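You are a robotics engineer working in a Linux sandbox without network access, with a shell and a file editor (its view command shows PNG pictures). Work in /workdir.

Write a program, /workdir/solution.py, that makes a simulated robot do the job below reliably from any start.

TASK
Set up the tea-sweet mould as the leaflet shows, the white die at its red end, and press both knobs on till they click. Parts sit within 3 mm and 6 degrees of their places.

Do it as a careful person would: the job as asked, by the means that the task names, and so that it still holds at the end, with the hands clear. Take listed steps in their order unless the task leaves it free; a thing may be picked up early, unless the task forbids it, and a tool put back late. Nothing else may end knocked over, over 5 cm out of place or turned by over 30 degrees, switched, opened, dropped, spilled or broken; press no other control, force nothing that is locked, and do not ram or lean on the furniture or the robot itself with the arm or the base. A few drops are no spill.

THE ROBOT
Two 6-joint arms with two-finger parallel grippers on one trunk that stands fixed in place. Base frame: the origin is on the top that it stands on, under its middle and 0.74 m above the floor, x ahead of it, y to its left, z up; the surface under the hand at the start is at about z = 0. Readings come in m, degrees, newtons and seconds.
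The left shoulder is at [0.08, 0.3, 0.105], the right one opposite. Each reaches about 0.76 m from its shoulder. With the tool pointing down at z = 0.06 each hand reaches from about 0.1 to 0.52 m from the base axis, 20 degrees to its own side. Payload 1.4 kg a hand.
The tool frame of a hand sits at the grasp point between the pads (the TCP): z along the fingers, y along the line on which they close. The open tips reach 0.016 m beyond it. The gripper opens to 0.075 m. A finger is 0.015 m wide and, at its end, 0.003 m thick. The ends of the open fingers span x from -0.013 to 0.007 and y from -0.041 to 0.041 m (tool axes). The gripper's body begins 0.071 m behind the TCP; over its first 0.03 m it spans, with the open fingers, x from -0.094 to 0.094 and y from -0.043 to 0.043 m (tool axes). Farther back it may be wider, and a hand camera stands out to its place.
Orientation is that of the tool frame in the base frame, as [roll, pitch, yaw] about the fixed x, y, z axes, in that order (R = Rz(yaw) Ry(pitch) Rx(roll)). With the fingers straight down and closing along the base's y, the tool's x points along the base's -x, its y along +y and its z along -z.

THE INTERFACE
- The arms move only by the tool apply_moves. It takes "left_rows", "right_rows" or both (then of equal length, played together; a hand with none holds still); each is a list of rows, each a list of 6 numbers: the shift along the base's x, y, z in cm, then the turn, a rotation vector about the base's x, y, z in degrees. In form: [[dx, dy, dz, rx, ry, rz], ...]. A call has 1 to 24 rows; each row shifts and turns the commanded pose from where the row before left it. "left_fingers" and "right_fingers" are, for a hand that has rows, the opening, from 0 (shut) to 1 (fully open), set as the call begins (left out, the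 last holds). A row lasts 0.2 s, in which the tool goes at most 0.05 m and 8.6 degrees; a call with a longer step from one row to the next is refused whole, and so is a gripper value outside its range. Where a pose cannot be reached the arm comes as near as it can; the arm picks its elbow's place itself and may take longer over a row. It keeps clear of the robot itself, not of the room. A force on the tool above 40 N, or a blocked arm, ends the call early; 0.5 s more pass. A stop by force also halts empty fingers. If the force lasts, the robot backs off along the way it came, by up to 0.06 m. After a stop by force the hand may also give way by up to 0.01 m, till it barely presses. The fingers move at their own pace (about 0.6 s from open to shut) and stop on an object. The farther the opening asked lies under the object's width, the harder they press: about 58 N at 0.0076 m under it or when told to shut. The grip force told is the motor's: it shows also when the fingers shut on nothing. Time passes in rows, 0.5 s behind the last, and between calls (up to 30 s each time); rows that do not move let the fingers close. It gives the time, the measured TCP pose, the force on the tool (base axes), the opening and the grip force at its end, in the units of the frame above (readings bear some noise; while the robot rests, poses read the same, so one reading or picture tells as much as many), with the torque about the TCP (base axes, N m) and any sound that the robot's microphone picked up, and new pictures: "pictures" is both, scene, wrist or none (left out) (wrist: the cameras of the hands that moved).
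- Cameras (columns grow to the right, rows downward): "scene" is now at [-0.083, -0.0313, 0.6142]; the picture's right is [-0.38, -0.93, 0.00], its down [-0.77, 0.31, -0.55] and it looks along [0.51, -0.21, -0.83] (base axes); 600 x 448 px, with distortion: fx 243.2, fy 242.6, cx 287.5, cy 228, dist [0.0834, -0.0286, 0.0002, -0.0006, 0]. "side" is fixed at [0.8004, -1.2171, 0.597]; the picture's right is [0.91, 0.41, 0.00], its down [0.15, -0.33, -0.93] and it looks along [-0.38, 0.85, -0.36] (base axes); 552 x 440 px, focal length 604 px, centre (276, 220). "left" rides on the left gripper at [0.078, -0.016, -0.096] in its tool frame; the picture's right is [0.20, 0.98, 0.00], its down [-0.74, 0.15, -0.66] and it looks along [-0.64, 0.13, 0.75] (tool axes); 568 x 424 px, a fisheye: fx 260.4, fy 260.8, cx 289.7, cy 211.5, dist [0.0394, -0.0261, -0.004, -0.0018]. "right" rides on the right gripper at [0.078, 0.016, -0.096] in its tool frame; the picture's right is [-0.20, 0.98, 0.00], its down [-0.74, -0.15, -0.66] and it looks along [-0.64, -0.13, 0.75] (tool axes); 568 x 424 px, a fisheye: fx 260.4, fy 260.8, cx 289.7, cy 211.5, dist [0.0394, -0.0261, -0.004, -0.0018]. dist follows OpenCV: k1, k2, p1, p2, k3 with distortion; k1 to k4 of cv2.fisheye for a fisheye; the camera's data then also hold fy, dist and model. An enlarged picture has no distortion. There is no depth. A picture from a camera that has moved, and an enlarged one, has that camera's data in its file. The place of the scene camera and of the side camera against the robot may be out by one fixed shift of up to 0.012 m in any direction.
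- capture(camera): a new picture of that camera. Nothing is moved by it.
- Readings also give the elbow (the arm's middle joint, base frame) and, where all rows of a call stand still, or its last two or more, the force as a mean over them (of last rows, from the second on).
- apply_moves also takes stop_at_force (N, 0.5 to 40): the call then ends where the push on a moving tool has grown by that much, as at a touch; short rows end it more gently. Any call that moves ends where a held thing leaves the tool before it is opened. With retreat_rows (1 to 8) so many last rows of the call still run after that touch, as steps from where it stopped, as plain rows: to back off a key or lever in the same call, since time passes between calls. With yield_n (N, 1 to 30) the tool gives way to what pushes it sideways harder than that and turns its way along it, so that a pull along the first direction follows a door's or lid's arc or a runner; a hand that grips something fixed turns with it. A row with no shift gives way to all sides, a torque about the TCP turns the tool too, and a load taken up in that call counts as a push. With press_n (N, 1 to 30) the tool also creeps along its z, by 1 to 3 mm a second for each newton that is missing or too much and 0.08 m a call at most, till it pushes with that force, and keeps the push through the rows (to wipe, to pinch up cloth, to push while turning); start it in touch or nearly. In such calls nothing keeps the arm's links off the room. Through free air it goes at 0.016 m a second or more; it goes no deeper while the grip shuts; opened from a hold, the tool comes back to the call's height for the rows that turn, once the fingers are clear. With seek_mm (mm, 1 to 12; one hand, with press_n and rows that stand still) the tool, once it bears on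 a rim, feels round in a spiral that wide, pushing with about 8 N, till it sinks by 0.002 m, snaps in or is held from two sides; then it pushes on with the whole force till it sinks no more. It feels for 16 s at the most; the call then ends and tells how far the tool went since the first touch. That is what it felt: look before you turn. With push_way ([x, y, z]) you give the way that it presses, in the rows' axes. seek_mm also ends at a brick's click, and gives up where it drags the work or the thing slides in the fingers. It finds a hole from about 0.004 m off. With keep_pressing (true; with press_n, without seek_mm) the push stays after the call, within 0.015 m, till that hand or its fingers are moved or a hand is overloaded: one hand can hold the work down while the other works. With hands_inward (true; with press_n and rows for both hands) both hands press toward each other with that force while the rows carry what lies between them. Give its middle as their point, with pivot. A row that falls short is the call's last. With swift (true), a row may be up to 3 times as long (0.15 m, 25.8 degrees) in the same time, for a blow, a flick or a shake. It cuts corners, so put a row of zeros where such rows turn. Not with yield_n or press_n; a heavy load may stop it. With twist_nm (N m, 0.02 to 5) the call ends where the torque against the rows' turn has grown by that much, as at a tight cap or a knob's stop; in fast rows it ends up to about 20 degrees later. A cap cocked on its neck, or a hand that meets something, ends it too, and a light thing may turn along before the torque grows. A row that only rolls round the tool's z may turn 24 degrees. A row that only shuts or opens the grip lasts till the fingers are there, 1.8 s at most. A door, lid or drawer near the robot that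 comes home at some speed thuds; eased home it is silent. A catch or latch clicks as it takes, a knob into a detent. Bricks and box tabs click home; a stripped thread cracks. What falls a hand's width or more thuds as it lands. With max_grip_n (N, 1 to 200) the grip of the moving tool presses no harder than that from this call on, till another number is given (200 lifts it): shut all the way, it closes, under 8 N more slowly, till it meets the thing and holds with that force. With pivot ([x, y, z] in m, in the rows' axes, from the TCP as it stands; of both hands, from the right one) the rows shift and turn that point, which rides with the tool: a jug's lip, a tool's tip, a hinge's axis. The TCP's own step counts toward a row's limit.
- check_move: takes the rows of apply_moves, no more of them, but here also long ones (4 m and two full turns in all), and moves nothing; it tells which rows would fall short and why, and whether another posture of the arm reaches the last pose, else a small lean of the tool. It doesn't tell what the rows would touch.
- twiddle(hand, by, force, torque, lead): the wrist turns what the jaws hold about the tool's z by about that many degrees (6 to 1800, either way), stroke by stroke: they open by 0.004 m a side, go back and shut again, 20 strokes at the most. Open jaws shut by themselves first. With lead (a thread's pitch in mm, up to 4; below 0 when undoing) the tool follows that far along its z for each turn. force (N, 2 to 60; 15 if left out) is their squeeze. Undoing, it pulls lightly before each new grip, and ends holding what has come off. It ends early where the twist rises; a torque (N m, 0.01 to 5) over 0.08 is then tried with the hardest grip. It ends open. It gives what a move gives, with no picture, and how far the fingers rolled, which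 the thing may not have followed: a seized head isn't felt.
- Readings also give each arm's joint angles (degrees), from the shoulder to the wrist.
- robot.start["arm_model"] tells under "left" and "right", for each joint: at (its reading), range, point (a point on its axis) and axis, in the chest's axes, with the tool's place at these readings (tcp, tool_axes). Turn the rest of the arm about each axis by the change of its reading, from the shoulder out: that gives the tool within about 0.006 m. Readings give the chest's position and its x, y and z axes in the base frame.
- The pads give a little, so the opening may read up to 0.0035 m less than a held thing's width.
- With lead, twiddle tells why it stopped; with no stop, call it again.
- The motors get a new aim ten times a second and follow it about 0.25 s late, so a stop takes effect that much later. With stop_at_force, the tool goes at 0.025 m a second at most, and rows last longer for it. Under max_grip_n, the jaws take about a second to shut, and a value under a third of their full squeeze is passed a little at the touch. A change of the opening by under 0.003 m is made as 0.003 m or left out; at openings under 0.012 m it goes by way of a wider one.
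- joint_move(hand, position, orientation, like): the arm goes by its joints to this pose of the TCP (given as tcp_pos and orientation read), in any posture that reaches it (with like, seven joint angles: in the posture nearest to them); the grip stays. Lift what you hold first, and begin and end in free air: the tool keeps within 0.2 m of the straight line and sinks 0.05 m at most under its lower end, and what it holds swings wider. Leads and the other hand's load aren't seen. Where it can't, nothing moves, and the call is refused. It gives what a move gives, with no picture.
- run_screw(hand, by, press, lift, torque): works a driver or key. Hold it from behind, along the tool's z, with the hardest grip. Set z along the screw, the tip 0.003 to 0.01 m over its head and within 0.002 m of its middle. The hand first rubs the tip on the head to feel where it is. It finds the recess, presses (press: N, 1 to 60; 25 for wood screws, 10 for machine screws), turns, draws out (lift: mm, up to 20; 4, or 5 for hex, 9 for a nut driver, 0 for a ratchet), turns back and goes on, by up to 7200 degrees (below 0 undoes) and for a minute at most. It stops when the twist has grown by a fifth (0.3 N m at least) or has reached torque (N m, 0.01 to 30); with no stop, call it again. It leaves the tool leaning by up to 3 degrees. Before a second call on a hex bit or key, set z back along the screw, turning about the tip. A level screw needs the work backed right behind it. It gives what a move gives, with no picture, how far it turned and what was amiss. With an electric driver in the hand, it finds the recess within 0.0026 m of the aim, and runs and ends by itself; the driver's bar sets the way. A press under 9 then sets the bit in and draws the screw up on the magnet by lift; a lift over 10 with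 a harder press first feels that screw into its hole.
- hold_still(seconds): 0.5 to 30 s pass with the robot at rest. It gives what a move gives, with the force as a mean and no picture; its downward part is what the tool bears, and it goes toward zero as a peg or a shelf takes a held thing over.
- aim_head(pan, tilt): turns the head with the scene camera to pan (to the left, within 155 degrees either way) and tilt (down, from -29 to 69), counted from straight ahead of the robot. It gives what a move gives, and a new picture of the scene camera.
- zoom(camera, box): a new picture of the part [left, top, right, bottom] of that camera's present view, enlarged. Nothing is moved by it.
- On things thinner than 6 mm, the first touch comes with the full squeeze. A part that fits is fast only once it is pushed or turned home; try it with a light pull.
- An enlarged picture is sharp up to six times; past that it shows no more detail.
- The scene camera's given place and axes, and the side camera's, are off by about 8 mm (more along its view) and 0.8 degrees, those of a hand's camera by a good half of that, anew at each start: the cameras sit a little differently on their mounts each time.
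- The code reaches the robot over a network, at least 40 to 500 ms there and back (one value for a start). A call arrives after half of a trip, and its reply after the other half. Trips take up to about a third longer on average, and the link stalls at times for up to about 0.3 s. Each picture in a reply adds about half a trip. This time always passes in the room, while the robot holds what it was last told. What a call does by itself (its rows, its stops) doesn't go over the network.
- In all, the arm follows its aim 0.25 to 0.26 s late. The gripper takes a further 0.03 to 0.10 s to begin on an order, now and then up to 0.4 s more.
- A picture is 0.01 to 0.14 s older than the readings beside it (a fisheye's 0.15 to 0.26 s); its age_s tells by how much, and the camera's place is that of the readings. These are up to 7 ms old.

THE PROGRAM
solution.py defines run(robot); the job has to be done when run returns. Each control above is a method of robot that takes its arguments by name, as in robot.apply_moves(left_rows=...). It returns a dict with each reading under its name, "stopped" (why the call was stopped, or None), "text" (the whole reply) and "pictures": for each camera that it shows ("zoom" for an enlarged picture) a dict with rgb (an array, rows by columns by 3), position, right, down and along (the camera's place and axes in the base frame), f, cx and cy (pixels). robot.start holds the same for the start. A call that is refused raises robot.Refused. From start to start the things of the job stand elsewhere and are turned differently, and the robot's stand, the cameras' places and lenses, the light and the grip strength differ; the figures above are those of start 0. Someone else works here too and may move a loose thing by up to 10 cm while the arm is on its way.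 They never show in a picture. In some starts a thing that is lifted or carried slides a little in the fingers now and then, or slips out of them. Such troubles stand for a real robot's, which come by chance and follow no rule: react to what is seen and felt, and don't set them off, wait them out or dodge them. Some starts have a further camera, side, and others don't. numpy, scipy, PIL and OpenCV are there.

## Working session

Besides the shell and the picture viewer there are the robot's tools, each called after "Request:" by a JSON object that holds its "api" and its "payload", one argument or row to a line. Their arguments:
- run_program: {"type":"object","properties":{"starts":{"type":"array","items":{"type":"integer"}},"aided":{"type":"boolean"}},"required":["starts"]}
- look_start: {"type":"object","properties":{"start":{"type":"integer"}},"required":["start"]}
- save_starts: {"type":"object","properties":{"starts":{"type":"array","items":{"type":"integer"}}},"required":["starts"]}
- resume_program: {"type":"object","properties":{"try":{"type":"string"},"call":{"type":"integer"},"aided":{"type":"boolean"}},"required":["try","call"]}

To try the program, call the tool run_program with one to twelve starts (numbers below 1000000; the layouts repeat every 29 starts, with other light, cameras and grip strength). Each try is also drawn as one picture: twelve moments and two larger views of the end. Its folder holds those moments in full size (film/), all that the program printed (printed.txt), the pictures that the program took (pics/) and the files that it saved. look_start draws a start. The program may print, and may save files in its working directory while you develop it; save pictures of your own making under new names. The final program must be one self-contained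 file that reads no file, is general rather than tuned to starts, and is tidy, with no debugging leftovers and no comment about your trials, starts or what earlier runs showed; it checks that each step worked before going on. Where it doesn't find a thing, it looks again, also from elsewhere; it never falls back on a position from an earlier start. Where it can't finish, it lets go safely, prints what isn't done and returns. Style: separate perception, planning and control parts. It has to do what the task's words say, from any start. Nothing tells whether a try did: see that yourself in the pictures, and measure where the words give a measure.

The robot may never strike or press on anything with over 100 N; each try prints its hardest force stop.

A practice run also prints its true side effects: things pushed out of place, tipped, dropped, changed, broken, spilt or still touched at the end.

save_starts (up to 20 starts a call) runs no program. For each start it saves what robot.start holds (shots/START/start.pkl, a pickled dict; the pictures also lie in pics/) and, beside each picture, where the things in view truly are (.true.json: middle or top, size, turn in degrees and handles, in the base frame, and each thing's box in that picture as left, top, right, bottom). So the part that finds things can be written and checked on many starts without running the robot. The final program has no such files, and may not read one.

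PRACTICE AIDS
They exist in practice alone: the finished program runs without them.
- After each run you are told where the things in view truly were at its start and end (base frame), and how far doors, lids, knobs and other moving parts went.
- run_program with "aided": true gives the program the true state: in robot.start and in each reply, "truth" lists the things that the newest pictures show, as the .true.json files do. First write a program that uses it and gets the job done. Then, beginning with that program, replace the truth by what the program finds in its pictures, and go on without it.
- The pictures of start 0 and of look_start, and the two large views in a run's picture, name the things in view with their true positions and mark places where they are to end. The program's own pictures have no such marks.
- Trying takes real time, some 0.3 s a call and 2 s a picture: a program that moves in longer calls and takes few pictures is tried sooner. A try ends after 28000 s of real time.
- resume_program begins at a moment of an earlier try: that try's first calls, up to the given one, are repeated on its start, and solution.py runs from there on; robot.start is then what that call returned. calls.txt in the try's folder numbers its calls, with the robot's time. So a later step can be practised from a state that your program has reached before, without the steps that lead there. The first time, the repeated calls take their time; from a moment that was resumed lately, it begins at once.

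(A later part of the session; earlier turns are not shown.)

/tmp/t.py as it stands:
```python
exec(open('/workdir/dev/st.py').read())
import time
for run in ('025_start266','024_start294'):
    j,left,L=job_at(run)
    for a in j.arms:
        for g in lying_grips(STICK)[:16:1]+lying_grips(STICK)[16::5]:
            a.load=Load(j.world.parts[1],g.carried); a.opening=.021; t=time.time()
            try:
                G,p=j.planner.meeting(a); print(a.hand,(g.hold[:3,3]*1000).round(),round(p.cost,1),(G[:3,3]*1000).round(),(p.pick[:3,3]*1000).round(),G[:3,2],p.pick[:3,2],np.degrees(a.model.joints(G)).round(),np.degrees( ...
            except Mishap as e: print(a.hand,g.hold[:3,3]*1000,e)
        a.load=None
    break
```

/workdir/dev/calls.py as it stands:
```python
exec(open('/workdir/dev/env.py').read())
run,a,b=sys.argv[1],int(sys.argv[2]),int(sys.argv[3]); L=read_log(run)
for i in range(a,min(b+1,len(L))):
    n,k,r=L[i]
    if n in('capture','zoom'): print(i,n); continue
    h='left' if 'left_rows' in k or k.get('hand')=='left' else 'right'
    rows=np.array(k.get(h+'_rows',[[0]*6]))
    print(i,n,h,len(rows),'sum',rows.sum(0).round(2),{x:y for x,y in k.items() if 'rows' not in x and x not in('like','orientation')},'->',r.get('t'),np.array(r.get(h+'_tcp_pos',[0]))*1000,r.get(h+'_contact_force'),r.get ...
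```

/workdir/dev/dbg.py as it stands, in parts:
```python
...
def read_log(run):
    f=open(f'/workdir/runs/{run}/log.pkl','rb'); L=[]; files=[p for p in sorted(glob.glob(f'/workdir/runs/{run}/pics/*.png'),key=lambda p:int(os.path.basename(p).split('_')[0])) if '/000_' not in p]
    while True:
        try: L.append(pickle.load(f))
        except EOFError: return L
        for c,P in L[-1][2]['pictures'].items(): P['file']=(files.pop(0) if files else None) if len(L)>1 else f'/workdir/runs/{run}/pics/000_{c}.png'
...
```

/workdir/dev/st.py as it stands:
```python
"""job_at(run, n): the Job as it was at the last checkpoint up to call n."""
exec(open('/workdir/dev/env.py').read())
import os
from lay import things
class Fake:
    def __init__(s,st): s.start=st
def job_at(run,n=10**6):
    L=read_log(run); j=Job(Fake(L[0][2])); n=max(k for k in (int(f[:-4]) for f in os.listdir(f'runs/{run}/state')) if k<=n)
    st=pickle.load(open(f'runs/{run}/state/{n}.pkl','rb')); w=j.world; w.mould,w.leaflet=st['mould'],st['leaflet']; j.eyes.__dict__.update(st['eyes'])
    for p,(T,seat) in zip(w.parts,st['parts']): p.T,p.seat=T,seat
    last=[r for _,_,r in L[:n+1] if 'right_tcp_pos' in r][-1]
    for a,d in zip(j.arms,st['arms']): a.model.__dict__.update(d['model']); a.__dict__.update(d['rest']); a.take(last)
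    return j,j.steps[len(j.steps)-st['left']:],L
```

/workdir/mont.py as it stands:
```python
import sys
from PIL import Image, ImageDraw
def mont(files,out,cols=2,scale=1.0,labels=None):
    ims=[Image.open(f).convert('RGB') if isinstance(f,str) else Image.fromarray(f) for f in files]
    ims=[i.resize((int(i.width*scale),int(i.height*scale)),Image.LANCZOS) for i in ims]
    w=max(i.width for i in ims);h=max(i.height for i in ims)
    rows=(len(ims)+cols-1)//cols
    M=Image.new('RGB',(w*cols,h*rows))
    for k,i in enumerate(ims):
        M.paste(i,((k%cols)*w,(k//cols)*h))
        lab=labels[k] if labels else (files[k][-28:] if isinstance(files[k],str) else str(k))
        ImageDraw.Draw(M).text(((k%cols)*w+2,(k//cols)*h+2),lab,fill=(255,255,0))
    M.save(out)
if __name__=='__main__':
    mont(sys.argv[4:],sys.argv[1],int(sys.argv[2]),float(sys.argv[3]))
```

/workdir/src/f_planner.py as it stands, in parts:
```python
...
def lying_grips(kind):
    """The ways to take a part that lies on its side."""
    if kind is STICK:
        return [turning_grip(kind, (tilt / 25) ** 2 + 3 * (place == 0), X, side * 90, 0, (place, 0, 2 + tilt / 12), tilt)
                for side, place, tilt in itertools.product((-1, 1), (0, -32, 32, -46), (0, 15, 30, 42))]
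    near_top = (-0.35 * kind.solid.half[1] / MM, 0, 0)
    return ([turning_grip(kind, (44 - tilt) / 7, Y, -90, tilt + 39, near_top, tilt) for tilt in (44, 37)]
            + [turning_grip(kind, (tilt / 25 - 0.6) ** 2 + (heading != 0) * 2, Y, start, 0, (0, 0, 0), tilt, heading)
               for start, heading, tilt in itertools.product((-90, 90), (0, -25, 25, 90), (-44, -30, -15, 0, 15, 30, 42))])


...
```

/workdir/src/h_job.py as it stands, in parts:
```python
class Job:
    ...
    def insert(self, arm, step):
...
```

```bash
cd /workdir; echo $PYTHONPATH; python /tmp/t.py
```

```text
right [ -0. -12.   0.] 6.9 [310.  -8. 188.] [263.  11. 191.] [ 0.    0.71 -0.71] [ 0.17 -0.7  -0.7 ] [31.  8. 94. 47. 52. 41.] [ 35.  -8. 111.  37.  60.  50.] 0.4
right [ -3. -13.   0.] 9.8 [247.  -9. 189.] [220.  11. 191.] [ 0.26  0.68 -0.68] [ 0.26 -0.68 -0.68] [ 42. -15. 117.  31.  70.  58.] [  64.  -30.  130.   30.   84. -107.] 0.4
right [ -5. -13.   0.] 8.7 [245.  -9. 189.] [280.  11. 191.] [ 0.5   0.61 -0.61] [-0.26 -0.68 -0.68] [ 51. -24. 125.  22.  90.  65.] [29. 17. 84. 68. 41. 27.] 0.4
right [ -7. -13.   0.] 6.6 [243.  -9. 189.] [280.  11. 191.] [ 0.67  0.53 -0.53] [-0.26 -0.68 -0.68] [ 60. -27. 130.  17. 109.  70.] [29. 17. 84. 68. 41. 27.] 0.4
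right [-32. -12.   0.] 5.0 [218.  -8. 188.] [280.  11. 191.] [ 0.    0.71 -0.71] [-0.26 -0.68 -0.68] [ 41. -10. 112.  41.  57.  52.] [29. 17. 84. 68. 41. 27.] 0.4
right [-35. -13.   0.] 2.3 [215.  -9. 189.] [280.  11. 191.] [ 0.26  0.68 -0.68] [-0.26 -0.68 -0.68] [ 47. -21. 121.  31.  74.  62.] [29. 17. 84. 68. 41. 27.] 0.4
right [-37. -13.   0.] 1.3 [273.  -9. 189.] [337.  10. 190.] [ 0.5   0.61 -0.61] [ 0.   -0.71 -0.71] [ 46. -19. 123.  21.  86.  62.] [27. 15. 85. 53. 48. 35.] 0.4
right [-39. -13.   0.] 1.1 [271.  -9. 189.] [337.  10. 190.] [ 0.67  0.53 -0.53] [ 0.   -0.71 -0.71] [ 54. -24. 129.  14. 104.  67.] [27. 15. 85. 53. 48. 35.] 0.4
right [ 32. -12.   0.] 1.3 [282.  -8. 188.] [203.  11. 191.] [ 0.    0.71 -0.71] [ 0.17 -0.7  -0.7 ] [ 33.   2. 100.  45.  53.  44.] [ 44. -19. 119.  36.  65.  57.] 0.4
right [ 29. -13.   0.] 2.2 [399.  -9. 189.] [335.  11. 191.] [ 0.26  0.68 -0.68] [ 0.34 -0.66 -0.66] [27. 14. 88. 36. 60. 45.] [ 31.  -2. 106.  29.  64.  49.] 0.4
right [ 27. -13.   0.] 4.3 [397.  -9. 189.] [323.  11. 191.] [ 0.5   0.61 -0.61] [ 0.17 -0.7  -0.7 ] [ 31.   3. 104.  19.  74.  53.] [29.  3. 99. 39. 56. 44.] 0.4
right [ 25. -13.   0.] 7.8 [395.  -9. 189.] [323.  11. 191.] [ 0.67  0.53 -0.53] [ 0.17 -0.7  -0.7 ] [ 35.  -4. 114.   7.  88.  57.] [29.  3. 99. 39. 56. 44.] 0.4
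right [-46. -12.   0.] 3.5 [204.  -8. 188.] [280.  11. 191.] [ 0.    0.71 -0.71] [-0.26 -0.68 -0.68] [ 43. -12. 114.  40.  58.  54.] [29. 17. 84. 68. 41. 27.] 0.4
right [-49. -13.   0.] 1.2 [201.  -9. 189.] [277.  10. 190.] [ 0.26  0.68 -0.68] [ 0.   -0.71 -0.71] [ 50. -23. 122.  31.  76.  64.] [ 31.   2. 100.  47.  50.  41.] 0.4
right [-51. -13.   0.] 0.8 [259.  -9. 189.] [337.  10. 190.] [ 0.5   0.61 -0.61] [ 0.   -0.71 -0.71] [ 48. -22. 124.  21.  88.  64.] [27. 15. 85. 53. 48. 35.] 0.4
right [-53. -13.   0.] 0.7 [257.  -9. 189.] [337.  10. 190.] [ 0.67  0.53 -0.53] [ 0.   -0.71 -0.71] [ 57. -26. 130.  15. 106.  68.] [27. 15. 85. 53. 48. 35.] 0.4
right [-0. 12.  0.] 6.9 [310.  -8. 188.] [263.  11. 191.] [ 0.    0.71 -0.71] [ 0.17 -0.7  -0.7 ] [31.  8. 94. 47. 52. 41.] [ 35.  -8. 111.  37.  60.  50.] 0.4
right [-35.  13.   0.] 2.3 [215.  -9. 189.] [280.  11. 191.] [ 0.26  0.68 -0.68] [-0.26 -0.68 -0.68] [ 47. -21. 121.  31.  74.  62.] [29. 17. 84. 68. 41. 27.] 0.4
right [27. 13.  0.] 4.3 [397.  -9. 189.] [323.  11. 191.] [ 0.5   0.61 -0.61] [ 0.17 -0.7  -0.7 ] [ 31.   3. 104.  19.  74.  53.] [29.  3. 99. 39. 56. 44.] 0.4
right [-53.  13.   0.] 0.7 [257.  -9. 189.] [337.  10. 190.] [ 0.67  0.53 -0.53] [ 0.   -0.71 -0.71] [ 57. -26. 130.  15. 106.  68.] [27. 15. 85. 53. 48. 35.] 0.4
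left [ -0. -12.   0.] 6.7 [250.   8. 188.] [220. -11. 191.] [ 0.   -0.71 -0.71] [ 0.26  0.68 -0.68] [ 34.  -3. 106.  45.  52.  44.] [  68.  -29.  129.   29.   89. -104.] 0.4
left [ -3. -13.   0.] 9.5 [247.   9. 189.] [220. -11. 191.] [ 0.26 -0.68 -0.68] [ 0.26  0.68 -0.68] [ 39. -15. 117.  32.  66.  55.] [  68.  -29.  129.   29.   89. -104.] 0.4
left [ -5. -13.   0.] 8.6 [245.   9. 189.] [280. -11. 191.] [ 0.5  -0.61 -0.61] [-0.26  0.68 -0.68] [ 48. -24. 126.  23.  85.  62.] [31. 16. 85. 65. 44. 31.] 0.4
left [ -7. -13.   0.] 6.4 [243.   9. 189.] [280. -11. 191.] [ 0.67 -0.53 -0.53] [-0.26  0.68 -0.68] [ 57. -28. 131.  17. 104.  67.] [31. 16. 85. 65. 44. 31.] 0.4
left [-32. -12.   0.] 4.9 [218.   8. 188.] [280. -11. 191.] [ 0.   -0.71 -0.71] [-0.26  0.68 -0.68] [ 38.  -9. 112.  43.  54.  48.] [31. 16. 85. 65. 44. 31.] 0.4
left [-35. -13.   0.] 2.1 [215.   9. 189.] [280. -11. 191.] [ 0.26 -0.68 -0.68] [-0.26  0.68 -0.68] [ 44. -20. 121.  32.  70.  59.] [31. 16. 85. 65. 44. 31.] 0.4
left [-37. -13.   0.] 1.2 [273.   9. 189.] [337. -10. 190.] [ 0.5  -0.61 -0.61] [ 0.    0.71 -0.71] [ 43. -19. 123.  21.  82.  59.] [28. 14. 87. 51. 51. 39.] 0.4
left [-39. -13.   0.] 1.0 [271.   9. 189.] [337. -10. 190.] [ 0.67 -0.53 -0.53] [ 0.    0.71 -0.71] [ 51. -24. 129.  14.  99.  64.] [28. 14. 87. 51. 51. 39.] 0.4
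left [ 32. -12.   0.] 1.3 [282.   8. 188.] [203. -11. 191.] [ 0.   -0.71 -0.71] [ 0.17  0.7  -0.7 ] [31.  4. 99. 47. 50. 41.] [ 47. -20. 120.  34.  69.  61.] 0.4
left [ 29. -13.   0.] 2.2 [399.   9. 189.] [335. -11. 191.] [ 0.26 -0.68 -0.68] [ 0.34  0.66 -0.66] [25. 15. 87. 38. 57. 42.] [ 33.  -3. 107.  28.  68.  52.] 0.4
left [ 27. -13.   0.] 4.3 [397.   9. 189.] [323. -11. 191.] [ 0.5  -0.61 -0.61] [ 0.17  0.7  -0.7 ] [ 29.   3. 103.  20.  71.  50.] [ 31.   2. 100.  38.  59.  47.] 0.4
left [ 25. -13.   0.] 7.8 [395.   9. 189.] [323. -11. 191.] [ 0.67 -0.53 -0.53] [ 0.17  0.7  -0.7 ] [ 33.  -3. 114.   8.  84.  54.] [ 31.   2. 100.  38.  59.  47.] 0.4
left [-46. -12.   0.] 3.4 [204.   8. 188.] [280. -11. 191.] [ 0.   -0.71 -0.71] [-0.26  0.68 -0.68] [ 40. -12. 114.  42.  55.  50.] [31. 16. 85. 65. 44. 31.] 0.4
left [-49. -13.   0.] 1.2 [261.   9. 189.] [337. -10. 190.] [ 0.26 -0.68 -0.68] [ 0.    0.71 -0.71] [ 37. -12. 115.  32.  65.  53.] [28. 14. 87. 51. 51. 39.] 0.4
left [-51. -13.   0.] 0.7 [259.   9. 189.] [337. -10. 190.] [ 0.5  -0.61 -0.61] [ 0.    0.71 -0.71] [ 45. -22. 124.  22.  83.  61.] [28. 14. 87. 51. 51. 39.] 0.4
left [-53. -13.   0.] 0.7 [257.   9. 189.] [337. -10. 190.] [ 0.67 -0.53 -0.53] [ 0.    0.71 -0.71] [ 54. -26. 130.  16. 101.  65.] [28. 14. 87. 51. 51. 39.] 0.4
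left [-0. 12.  0.] 6.7 [250.   8. 188.] [220. -11. 191.] [ 0.   -0.71 -0.71] [ 0.26  0.68 -0.68] [ 34.  -3. 106.  45.  52.  44.] [  68.  -29.  129.   29.   89. -104.] 0.4
left [-35.  13.   0.] 2.1 [215.   9. 189.] [280. -11. 191.] [ 0.26 -0.68 -0.68] [-0.26  0.68 -0.68] [ 44. -20. 121.  32.  70.  59.] [31. 16. 85. 65. 44. 31.] 0.4
left [27. 13.  0.] 4.3 [397.   9. 189.] [323. -11. 191.] [ 0.5  -0.61 -0.61] [ 0.17  0.7  -0.7 ] [ 29.   3. 103.  20.  71.  50.] [ 31.   2. 100.  38.  59.  47.] 0.4
left [-53.  13.   0.] 0.7 [257.   9. 189.] [337. -10. 190.] [ 0.67 -0.53 -0.53] [ 0.    0.71 -0.71] [ 54. -26. 130.  16. 101.  65.] [28. 14. 87. 51. 51. 39.] 0.4
```

```bash
cd /workdir; sed -i 's/(0, -32, 32, -46), (0, 15, 30, 42))\]/(0, 38, -44), (0, 15, 30, 42))]/' src/f_planner.py; python build.py; : > dev/drop.txt; echo "025_start266 140" > dev/resume.txt
```

```text
2373 lines
```

Request:
{"api": "resume_program", "payload": {
  "try": "025_start266",
  "call": 140,
  "aided": true
}}

```text
start 266: the program ran to its end; ended at 424 s after 79 calls; force stops 0; side effects: none; picture: runs/034_start266/film.png
truly, at the start (base frame, m): sweet mould base middle [0.277, -0.092, 0.038], turned -90.0 degrees; rest stick middle [0.486, -0.339, 0.011], turned 87.0 degrees; rest stick middle [0.313, -0.379, 0.018], turned 0.0 degrees; white flower die middle [0.359, 0.178, 0.027], turned -87.0 degrees; yellow flower die middle [0.294, 0.239, 0.027], turned -87.0 degrees; green flower die middle [0.421, 0.181, 0.027], turned -87.0 degrees; pink flower die middle [0.163, 0.092, 0.02], turned 110.0 degrees; blue flower die middle [0.418, 0.245, 0.027], turned -87.0 degrees; black flower die middle [0.356, 0.242, 0.027], turned -87.0 degrees; six-hole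 board middle [0.387, -0.07, 0.01], turned -87.0 degrees; wooden knob middle [0.234, -0.318, 0.02], turned 37.0 degrees; wooden knob middle [0.249, -0.411, 0.02], turned -90.0 degrees; die tray middle [0.358, 0.21, 0.006], turned -87.0 degrees; fittings tray middle [0.303, -0.379, 0.006], turned -90.0 degrees; tea-sweet mould leaflet middle [0.592, -0.08, 0.133], turned -86.0 degrees
truly, at the end (base frame, m): sweet mould base middle [0.277, -0.092, 0.038], turned -90.0 degrees; rest stick middle [0.274, 0.043, 0.033], turned 91.0 degrees; rest stick middle [0.277, -0.227, 0.033], turned -90.0 degrees; white flower die middle [0.359, 0.178, 0.027], turned -87.0 degrees; yellow flower die middle [0.294, 0.239, 0.027], turned -87.0 degrees; green flower die middle [0.421, 0.181, 0.027], turned -87.0 degrees; pink flower die middle [0.163, 0.092, 0.02], turned 110.0 degrees; blue flower die middle [0.418, 0.245, 0.027], turned -87.0 degrees; black flower die middle [0.356, 0.242, 0.027], turned -87.0 degrees; six-hole board middle [0.387, -0.07, 0.01], turned -87.0 degrees; wooden knob middle [0.234, -0.318, 0.02], turned 37.0 degrees; wooden knob middle [0.249, -0.411, 0.02], turned -90.0 degrees; fittings tray middle [0.303, -0.379, 0.006], turned -90.0 degrees; die tray middle [0.358, 0.21, 0.006], turned -87.0 degrees
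TRUTH stick 3.0, stick 0.0 tilt 180, six-hole 120.5, knob 97.5, knob 171.4, white 184.5, yellow 268.7, green 290.4, pink 235.1, blue 424.2, black 446.1
Not done: white die, yellow die, green die, pink die, blue die, black die, six-hole board, knob at the red end, knob at the plain end
```

```bash
cd /workdir; cut -c1-250 runs/034_start266/dbg.txt
```

```text
[140 0s] plan stick: right 4.63 [ -24.67   35.72   84.22   50.75  104.95 -112.03] tilt -15.0 0.0 [21.59  0.   15.38] False None
[144 270s] track stick: 0.44 [(0.79, 12)]
[145 270s] look stick: 0.9 [ 452.01 -585.41    7.85] [11.79 -0.14 -1.41] -0.0
[145 270s] plan stick: right 2.77 [ -27.02   41.78   71.13   63.74   91.01 -113.42] tilt 0.0 -90.0 [38. 12.  0.] 0 None
[148 274s] look stick: 0.97 [ 452.5  -585.53    8.02] [ 0.49 -0.11  0.17] -0.0
[148 274s] plan stick: right 1.8 [ -27.     41.88   70.92   63.85   91.01 -113.45] tilt 0.0 -90.0 [38. 12.  0.] 0 None
[150 280s] settle: [ 0.41 -0.41  0.66] [-0.02  0.04 -0.21  0.11  0.02 -0.16] [ 0.01  0.03  0.09 -0.14  0.    0.04]
[152 280s] look stick: 0.92 [ 453.81 -584.09    8.26] [1.32 1.43 0.24] 0.0
[155 289s] grip: 21.0 55.7 [ 0.32 -0.85  1.24]
[155 289s] meeting: 1.05 [ 0.29 -0.01  0.19] [0.21 0.01 0.19] [32.58  3.41 98.88 45.7  53.13 43.65] [ 46.92 -23.83 123.25  30.17  75.9   61.12]
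[158 301s] settle: [ 0.24 -0.56 -2.24] [ 0.05  0.37 -0.24  0.53  0.4  -0.15] [ 0.01  0.01  0.12 -0.13 -0.01  0.07]
[163 317s] settle: [-0.46  0.18 -0.71] [ 0.06 -0.03  0.11  0.03  0.05  0.06] [0. 0. 0. 0. 0. 0.]
[167 317s] peek meet: [(array([263.,   1., 178.]), 135, 90.0)] tool [214.12  11.45 190.55] [ 0.34 -0.66 -0.67] [-0.    0.71 -0.71] 38.0 [0.1, -0.3, -1.1]
[172 319s] peek both: [(array([263.,   1., 178.]), 135, 90.0)] tool [214.22  11.45 190.46] [ 0.34 -0.66 -0.67] [-0.    0.71 -0.71] 14.8 [-0.9, -0.2, -0.2]
[180 332s] peek passed: [(array([263.,   1., 179.]), 135, 90.0)] tool [214.22  11.45 190.46] [ 0.34 -0.66 -0.67] [-0.    0.71 -0.71] 14.8 [-0.9, -0.2, -0.2]
[182 342s] settle: [-0.6   0.47  0.58] [ 0.04 -0.1  -0.05  0.24 -0.03  0.17] [-0.02  0.01 -0.03 -0.01 -0.01 -0.02]
[183 346s] set down: [139.97 -30.53  12.16] [1.5, -0.8, 3.5]
[186 352s] plan stick: right 2.15 [ 79.34  17.3  105.86  52.84  89.92 -24.33] tilt 0.0 0.0 [19.   0.  14.5] False None
[193 370s] look stick: 0.94 [139.05 -27.2   11.19] [-0.92  3.33 -0.97] 1.0
[193 370s] plan stick: right 1.58 [ 79.61  17.99 105.16  52.84  89.92 -24.11] tilt 0.0 0.0 [19.   0.  14.5] False None
[195 378s] settle: [-0.28  0.51  4.28] [ 0.03 -0.55 -0.36  0.46 -0.05  0.02] [-0.   -0.1   0.15 -0.24 -0.12  0.09]
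[196 382s] settle: [-0.13 -0.38  0.71] [ 0.04 -0.07 -0.06  0.18  0.07  0.02] [-0.02  0.12  0.3  -0.42 -0.1   0.08]
[198 382s] look stick: 0.94 [139.71 -26.96  11.17] [ 0.66  0.24 -0.02] 1.0
[201 390s] grip: 14.8 55.7 [-0.02  0.79  0.83]
[205 397s] inspect stick: (115, 115) [-0.05 -0.13 -0.05 -0.02 -0.16 -0.11] (462, 500) [ 0.48 -0.21 -0.11 -0.17  0.04 -0.03]
[206 402s] settle: [ 0.07 -0.39  0.54] [ 0.01  0.19 -0.29  0.34  0.09 -0.25] [-0.02  0.11  0.22 -0.35 -0.09  0.05]
[208 402s] inspect stick: (111, 116) [ 0.   -0.02 -0.02 -0.03 -0.01 -0.03] (423, 442) [-0.35 -0.83  0.49 -0.11 -0.08  0.16]
[208 402s] aim: 1.13 [ 0.34 -0.95 11.46 -0.04  0.09  0.12]
[209 407s] lowered: -3.0 [ 0.9   0.11 -0.96  0.24 -0.41  0.13] [1.4, -0.3, 0.8]
[210 409s] lowered: -3.0 [ 1.06  0.09 -0.82  0.04 -0.21  0.03] [2.9, -0.5, 1.9]
[210 409s] centre: 1.01
[211 412s] centre: 0.22
[216 418s] check stick: (148, 163) (493, 541) [-0.14  0.2   0.47  0.04 -0.27  0.04] [0.93]
[216 418s] checkpoint: 9
```

```bash
cd /workdir; sed -n '/practice drop/,/checkpoint/p' runs/033_start273/dbg.txt | head -30 | cut -c1-220; echo; grep -n "no room" -B22 runs/033_start261/dbg.txt | cut -c1-220
```

```text
[59 112s] MISHAP: Mishap('practice drop')
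[63 118s] mould again: 575 578 [-0.01 -0.14 -0.01 -0.2  -0.04 -0.01]
[63 118s] leaflet: [0.87]
[63 118s] mast: 60 60 0.8 [-6.97 -4.07  0.06]
[69 118s] finds stick: [(0.8, 353.0, -440.0, 18.0, 1)]
[69 118s] survey:
[69 118s] plan stick: right 3.2 [-20.91   9.01 115.01  48.66  97.88  60.64] tilt 10.0 0.0 [-46.74   0.    15.47] False None
[73 125s] look stick: 0.9 [ 352.36 -442.22   18.31] [-0.15 -1.83  0.37] 1.0
[73 125s] plan stick: right 2.61 [-21.23   9.12 114.79  48.76  97.88  60.61] tilt 10.0 0.0 [-46.74   0.    15.47] False None
[75 132s] settle: [-0.73  0.83  0.39] [ 0.13 -0.07 -0.01  0.25  0.05 -0.02] [-0.01  0.08 -0.03  0.01  0.03 -0.03]
[77 132s] look stick: 0.9 [ 352.43 -442.73   18.68] [ 0.07 -0.5   0.37] 1.0
[80 140s] grip: 14.8 58.4 [-0.44  0.07  0.44]
[84 147s] inspect stick: (89, 93) [-0.05 -0.21  0.34  0.14  0.27 -0.15] (556, 587) [-0.95  0.3   0.25  0.12  0.28  0.18]
[85 152s] settle: [-0.27  0.3  -0.12] [ 0.06  0.1  -0.1   0.07 -0.01  0.01] [-0.05  0.08 -0.02 -0.06  0.   -0.02]
[87 152s] inspect stick: (83, 91) [-0.14 -0.06  0.41  0.09 -0.57 -0.16] (493, 517) [ 0.71  0.35  0.17 -0.04 -0.05 -0.19]
[87 152s] aim: 1.6 [-0.72  1.08 11.36 -0.12 -0.56  0.38]
[88 157s] lowered: -3.0 [-0.43 -0.17 -1.62 -0.2  -0.16 -0.06] [0.5, 0.3, 0.1]
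[89 160s] lowered: -3.0 [-0.46 -0.03 -1.82 -0.1  -0.07 -0.05] [0.4, 1.1, 1.1]
[89 160s] centre: -0.48
[93 160s] peek down: [(array([277.,   1.,  33.]), 0, 92.0)] tool [227.74  -4.51  48.64] [ 0.17  0.01 -0.99] [-0.03  1.    0.01] 14.8 [0.4, 1.1, 1.1]
[100 166s] peek end: [(array([277.,   1.,  33.]), 0, 92.0)] tool [228.66  -4.81  95.3 ] [ 0.17  0.   -0.99] [-0.03  1.   -0.  ] 22.9 [-0.8, -0.8, -1.3]
[102 166s] check stick: (116, 127) (662, 685) [-1.34  0.12 -0.85  0.15  0.19  0.17] [0.89]
[102 166s] checkpoint: 10
[118 201s] MISHAP: Mishap('practice drop')
[122 207s] mould again: 599 638 [ 0.19 -1.13  0.07 -0.13  0.02  0.13]
[122 207s] leaflet: [0.87]
[122 207s] mast: 60 60 0.8 [-6.96 -4.07  0.06]
[128 207s] finds stick: [(0.79, 419.0, -431.0, 18.0, 1)]
[128 207s] survey:
[128 207s] plan stick: right 2.45 [-28.07  32.96  83.03  61.66  89.27  57.61] tilt 0.0 0.0 [19.   0.  14.5] False None

74-[131 254s] mould again: 624 651 [-0.72 -0.98  0.   -0.18 -0.06  0.06]
75-[131 254s] leaflet: [0.88]
76-[131 254s] mast: 60 60 0.8 [-9.58 -1.8   0.11]
77-[137 254s] finds stick: [(0.95, 517.0, -453.0, 11.0, 1)]
78-[137 254s] survey:
79-[137 254s] plan stick: right 4.34 [-30.97  40.23  76.96  56.5   74.91 108.05] tilt -15.0 0.0 [21.59  0.   15.38] False None
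80-[141 265s] look stick: 0.86 [ 515.06 -451.48   11.49] [-2.35  1.45  0.54] 1.0
81-[141 265s] plan stick: right 3.73 [-30.99  39.72  77.71  56.36  74.88 107.7 ] tilt -15.0 0.0 [21.59  0.   15.38] False None
82-[143 273s] settle: [0.26 0.81 1.26] [ 0.06 -0.17  0.06 -0.04 -0.11 -0.16] [ 0.02 -0.08 -0.11  0.17  0.04  0.08]
83-[145 273s] look stick: 0.85 [ 514.09 -454.84   18.14] [-0.97 -3.36  6.65] 1.0
84-[145 273s] plan stick: right 3.73 [-31.42  39.54  76.46  57.86  74.87 107.42] tilt -15.0 0.0 [21.59  0.   15.38] False None
85-[146 279s] settle: [ 0.17  0.7  -2.11] [ 0.1   0.3  -0.06  0.02  0.07  0.01] [-0.   -0.01 -0.14  0.19  0.09  0.15]
86-[147 283s] settle: [ 0.28 -0.97 -1.64] [-0.08  0.27 -0.09 -0.13  0.03 -0.01] [-0.04 -0.13 -0.11  0.18  0.06  0.14]
87-[149 283s] look stick: 0.87 [ 514.66 -452.28   11.55] [ 0.57  2.56 -6.6 ] 1.0
88-[149 283s] plan stick: right 3.71 [-31.1   39.68  77.76  56.34  74.89 107.71] tilt -15.0 0.0 [21.59  0.   15.38] False None
89-[150 289s] settle: [-0.58 -0.19 -2.33] [-0.03  0.23  0.09 -0.02  0.07  0.19] [-0.01 -0.24 -0.08  0.23  0.05  0.15]
90-[151 293s] settle: [-0.09  0.1  -0.05] [ 0.    0.11 -0.2   0.23  0.01 -0.02] [ 0.   -0.33 -0.11  0.24  0.02  0.07]
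91-[153 293s] look stick: 0.87 [ 514.75 -452.5    11.56] [ 0.09 -0.22  0.02] 1.0
92-[156 304s] second descent: 0.0 -1.76
93-[157 306s] grip: 15.1 57.9 [ 0.43  0.35 -1.77]
94-[161 314s] slid?: (42, 114) (81, 123) 0.28 0.55 [-12.93  -0.77  18.87   1.48 -14.4   -1.06]
95-[161 314s] inspect stick: (81, 123) [-12.93  -0.77  18.87   1.48 -14.4   -1.06] (464, 505) [ 0.05 -1.83 -0.14 -0.05 -0.21  0.05]
96:[161 314s] MISHAP: Mishap('the hand has no room to set the stick down')
```

```bash
cd /workdir; python mont.py v/m.png 1 1 runs/033_start261/dbg/161_inspect* runs/033_start273/dbg/087_inspect* runs/033_start273/dbg/102_check*; sed -n 96,125p runs/033_start261/dbg.txt | cut -c1-200; python dev/calls.py 033_start261 156 162 | cut -c1-260
```

```text
[161 314s] MISHAP: Mishap('the hand has no room to set the stick down')
[166 335s] settle: [2.56 0.66 5.01] [ 0.08 -0.49 -0.21  0.86 -0.92 -0.03] [ 0.   -0.18 -0.02  0.07  0.01  0.04]
[170 335s] peek over: [(array([  72., -548.,   38.]), 151, -72.0)] tool [ 124.76 -526.14   62.41] [ 0.49  0.14 -0.86] [ 0.31 -0.95  0.02] 14.2 [0.1, 0.2, 3.2]
[171 342s] set down: [ 141.76 -520.28    9.36] [1.2, 1.1, 2.6]
[175 342s] peek down: [(array([  68., -550.,   30.]), 161, -72.0)] tool [ 123.89 -526.98   45.75] [ 0.47  0.14 -0.87] [ 0.31 -0.95  0.02] 14.2 [1.2, 1.1, 2.6]
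[182 350s] peek end: [(array([  67., -550.,   11.]), 180, -71.0)] tool [ 123.55 -527.78   90.94] [ 0.46  0.14 -0.87] [ 0.31 -0.95  0.01] 23.2 [-0.7, -2.7, -0.5]
[185 357s] mould again: 625 651 [-0.78  0.8   0.   -0.16 -0.05 -0.01]
[185 357s] leaflet: [0.88]
[185 357s] mast: 60 60 0.8 [-9.58 -1.82  0.11]
[191 357s] survey:
[191 357s] plan stick: right 2.42 [-54.88  -0.33 129.01  49.85  89.68 -73.76] tilt 0.0 0.0 [19.   0.  14.5] False None
[194 367s] track stick: 0.17 [(0.55, 53)]
[195 367s] look stick: 0.58 [  92.64 -539.4    11.13] [-49.12 -19.12   1.76] 1.0
[195 367s] plan stick: right 2.0 [-67.26  -1.89 130.02  50.34  89.79 -85.27] tilt 0.0 0.0 [19.   0.  14.5] False None
[197 371s] track stick: 0.67 [(0.92, 35)]
[198 371s] look stick: 0.96 [  59.41 -550.15   11.24] [-33.23 -10.74   0.11] 1.0
[198 371s] plan stick: right 2.19 [-75.61  -1.98 130.01  50.38  89.86 -93.4 ] tilt 0.0 0.0 [19.   0.  14.5] False None
[201 375s] look stick: 0.96 [  59.26 -549.98   11.76] [-0.15  0.17  0.52] 1.0
[201 375s] plan stick: right 2.2 [-75.64  -2.07 129.98  50.51  89.86 -93.44] tilt 0.0 0.0 [19.   0.  14.5] False None
[203 383s] settle: [ 1.39 -0.78 -0.95] [ 0.44  0.2   0.1  -0.44  0.25  0.43] [-0.01  0.    0.02 -0.06  0.09  0.01]
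[205 383s] look stick: 0.9 [  59.35 -549.87   12.02] [0.09 0.11 0.26] 1.0
[208 392s] grip: 15.0 58.1 [ 0.42 -0.23 -0.76]
[211 398s] inspect stick: (115, 117) [-0.16 -0.07 -0.8  -0.02 -0.3  -0.08] (401, 437) [-1.37 -0.02  0.89 -0.02  0.12  0.16]
[212 404s] settle: [ 0.94 -0.38 -1.68] [-0.07  0.47 -0.04 -0.26  0.05 -0.06] [-0.13 -0.05 -0.02  0.08 -0.01 -0.11]
[214 404s] inspect stick: (116, 117) [-0.    0.03 -0.06 -0.03  0.03 -0.05] (383, 421) [ 0.83 -0.06  0.13 -0.14 -0.07 -0.05]
[214 404s] aim: 1.14 [0.97 0.5  9.64 0.04 0.05 0.09]
[215 409s] lowered: -3.0 [ 2.03 -0.56 -0.85  0.04 -0.34 -0.21] [-0.6, 0.9, 2.6]
[216 412s] lowered: -3.0 [ 2.12 -0.72 -0.61  0.25 -0.24 -0.11] [2.4, 0.8, 1.8]
[216 412s] centre: 2.07
[217 415s] centre: 1.23
156 apply_moves right 13 sum [ 0.  -0.  -0.3 -0.  -0.   0. ] {} -> 304.5 [ 507.2 -471.8   25.9] [-2.7, 1.3, -0.3] 0.0379 None None None
157 apply_moves right 4 sum [0. 0. 0. 0. 0. 0.] {'right_fingers': 0.0} -> 306.3 [ 507.5 -471.4   25.9] [-2.9, 2.5, -0.7] 0.0151 None None None
158 apply_moves right 24 sum [-20.96  18.44   9.88  -6.52   6.8  124.71] {} -> 311.9 [ 311.9 -280.5  130.3] [4.1, 0.3, 5.0] 0.0142 None None None
159 apply_moves right 8 sum [-1.46  0.11 -5.7   0.63  0.95  8.49] {} -> 314.2 [ 280.3 -283.3   78.4] [-1.8, -0.2, 4.5] 0.0142 None None None
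160 capture
161 zoom
162 apply_moves right 2 sum [-0.29  0.3   1.    0.83  0.14 -0.66] {} -> 316.7 [ 279.8 -282.8   78.9] [-2.5, -0.7, 0.4] 0.0142 None None None
```

View /workdir/v/m.png

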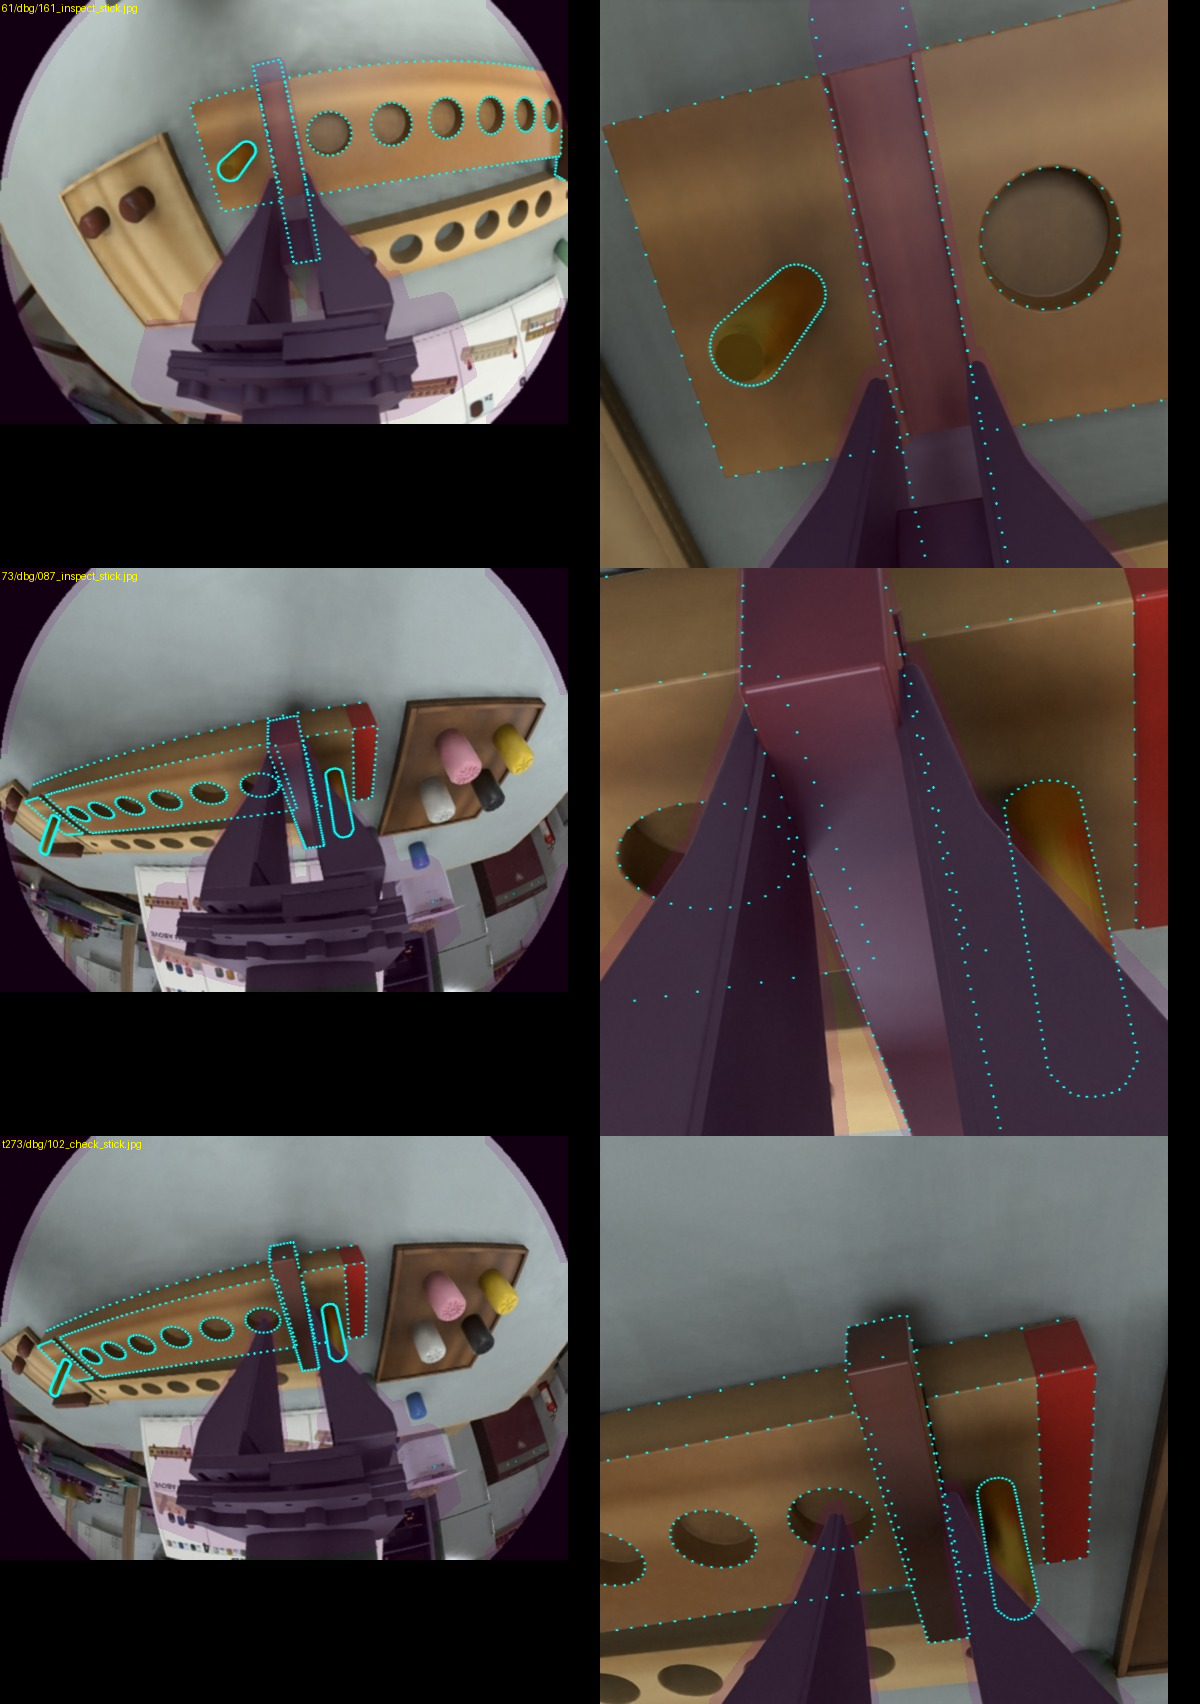

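```bash
cd /workdir; grep calibrated runs/033_start273/dbg.txt runs/025_start266/dbg.txt | cut -c1-250; python mont.py v/m.png 1 1 runs/033_start261/dbg/141_look* runs/033_start261/dbg/153_look*; python - <<'E'
import sys; sys.path.insert(0,'dev')
from dbg import *
L=read_log('033_start261')
for i in range(140,162):
    n,k,r=L[i]
    print(i,n,[(t['centre'],t['yaw'],t['tilt']) for t in r.get('truth',[]) if 'stick' in t['name']], r.get('right_tcp_pos'))
E
```

```text
runs/033_start273/dbg.txt:[17 33s] calibrated: 6 6 [-0.05 -0.04  0.33  2.39  0.89 -1.67] [-0.53  0.46 -5.71 -0.21  0.06  0.24] [ 280.05 -137.95] -87.74
runs/033_start273/dbg.txt:[42 72s] calibrated: 6 6 [-0.12  0.02 -0.02 -0.82 -0.21  2.17] [-2.32  2.56  4.12  0.5  -0.35 -0.18] [ 280.07 -137.92] -87.75
runs/025_start266/dbg.txt:[18 40s] calibrated: 6 5 [-0.17 -0.06  0.38  3.4  -0.78 -1.45] [ 1.03 -5.84 -4.38  0.12 -0.06 -0.15] [262.12 -94.43] -89.37
runs/025_start266/dbg.txt:[43 81s] calibrated: 6 6 [-0.31  0.22  0.34  2.62  0.97 -0.06] [ 6.87  1.78 -2.67  0.09 -0.27 -0.39] [262.13 -94.38] -89.39
140 capture [([0.524, -0.451, 0.011], -48.0, 0), ([0.281, -0.015, 0.033], 86.0, 0)] None
141 zoom [([0.524, -0.451, 0.011], -48.0, 0), ([0.281, -0.015, 0.033], 86.0, 0)] None
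142 apply_moves [([0.524, -0.451, 0.011], -48.0, 0), ([0.281, -0.015, 0.033], 86.0, 0)] [0.508, -0.4707, 0.0496]
143 apply_moves [([0.524, -0.451, 0.011], -48.0, 0), ([0.281, -0.015, 0.033], 86.0, 0)] [0.5078, -0.47, 0.0493]
144 capture [([0.524, -0.451, 0.011], -48.0, 0), ([0.281, -0.015, 0.033], 86.0, 0)] None
145 zoom [([0.524, -0.451, 0.011], -48.0, 0), ([0.281, -0.015, 0.033], 86.0, 0)] None
146 apply_moves [([0.524, -0.451, 0.011], -48.0, 0), ([0.281, -0.015, 0.033], 86.0, 0)] [0.5067, -0.4735, 0.0525]
147 apply_moves [([0.524, -0.451, 0.011], -48.0, 0), ([0.281, -0.015, 0.033], 86.0, 0)] [0.5068, -0.4752, 0.053]
148 capture [([0.524, -0.451, 0.011], -48.0, 0), ([0.281, -0.015, 0.033], 86.0, 0)] None
149 zoom [([0.524, -0.451, 0.011], -48.0, 0), ([0.281, -0.015, 0.033], 86.0, 0)] None
150 apply_moves [([0.524, -0.451, 0.011], -48.0, 0), ([0.281, -0.015, 0.033], 86.0, 0)] [0.5065, -0.4718, 0.0457]
151 apply_moves [([0.524, -0.451, 0.011], -48.0, 0), ([0.281, -0.015, 0.033], 86.0, 0)] [0.507, -0.4715, 0.048]
152 capture [([0.524, -0.451, 0.011], -48.0, 0), ([0.281, -0.015, 0.033], 86.0, 0)] None
153 zoom [([0.524, -0.451, 0.011], -48.0, 0), ([0.281, -0.015, 0.033], 86.0, 0)] None
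154 apply_moves [([0.524, -0.451, 0.011], -48.0, 0), ([0.281, -0.015, 0.033], 86.0, 0)] [0.5085, -0.4715, 0.0323]
155 apply_moves [([0.524, -0.451, 0.011], -48.0, 0), ([0.281, -0.015, 0.033], 86.0, 0)] [0.5086, -0.472, 0.0308]
156 apply_moves [([0.524, -0.451, 0.011], -48.0, 0), ([0.281, -0.015, 0.033], 86.0, 0)] [0.5072, -0.4718, 0.0259]
157 apply_moves [([0.524, -0.451, 0.011], -48.0, 0), ([0.281, -0.015, 0.033], 86.0, 0)] [0.5075, -0.4714, 0.0259]
158 apply_moves [([0.343, -0.284, 0.081], 77.0, 94), ([0.281, -0.015, 0.033], 86.0, 0)] [0.3119, -0.2805, 0.1303]
159 apply_moves [([0.346, -0.288, 0.061], 86.0, 148), ([0.281, -0.015, 0.033], 86.0, 0)] [0.2803, -0.2833, 0.0784]
160 capture [([0.346, -0.288, 0.061], 86.0, 148), ([0.281, -0.015, 0.033], 86.0, 0)] None
161 zoom [([0.346, -0.288, 0.061], 86.0, 148), ([0.281, -0.015, 0.033], 86.0, 0)] None
```

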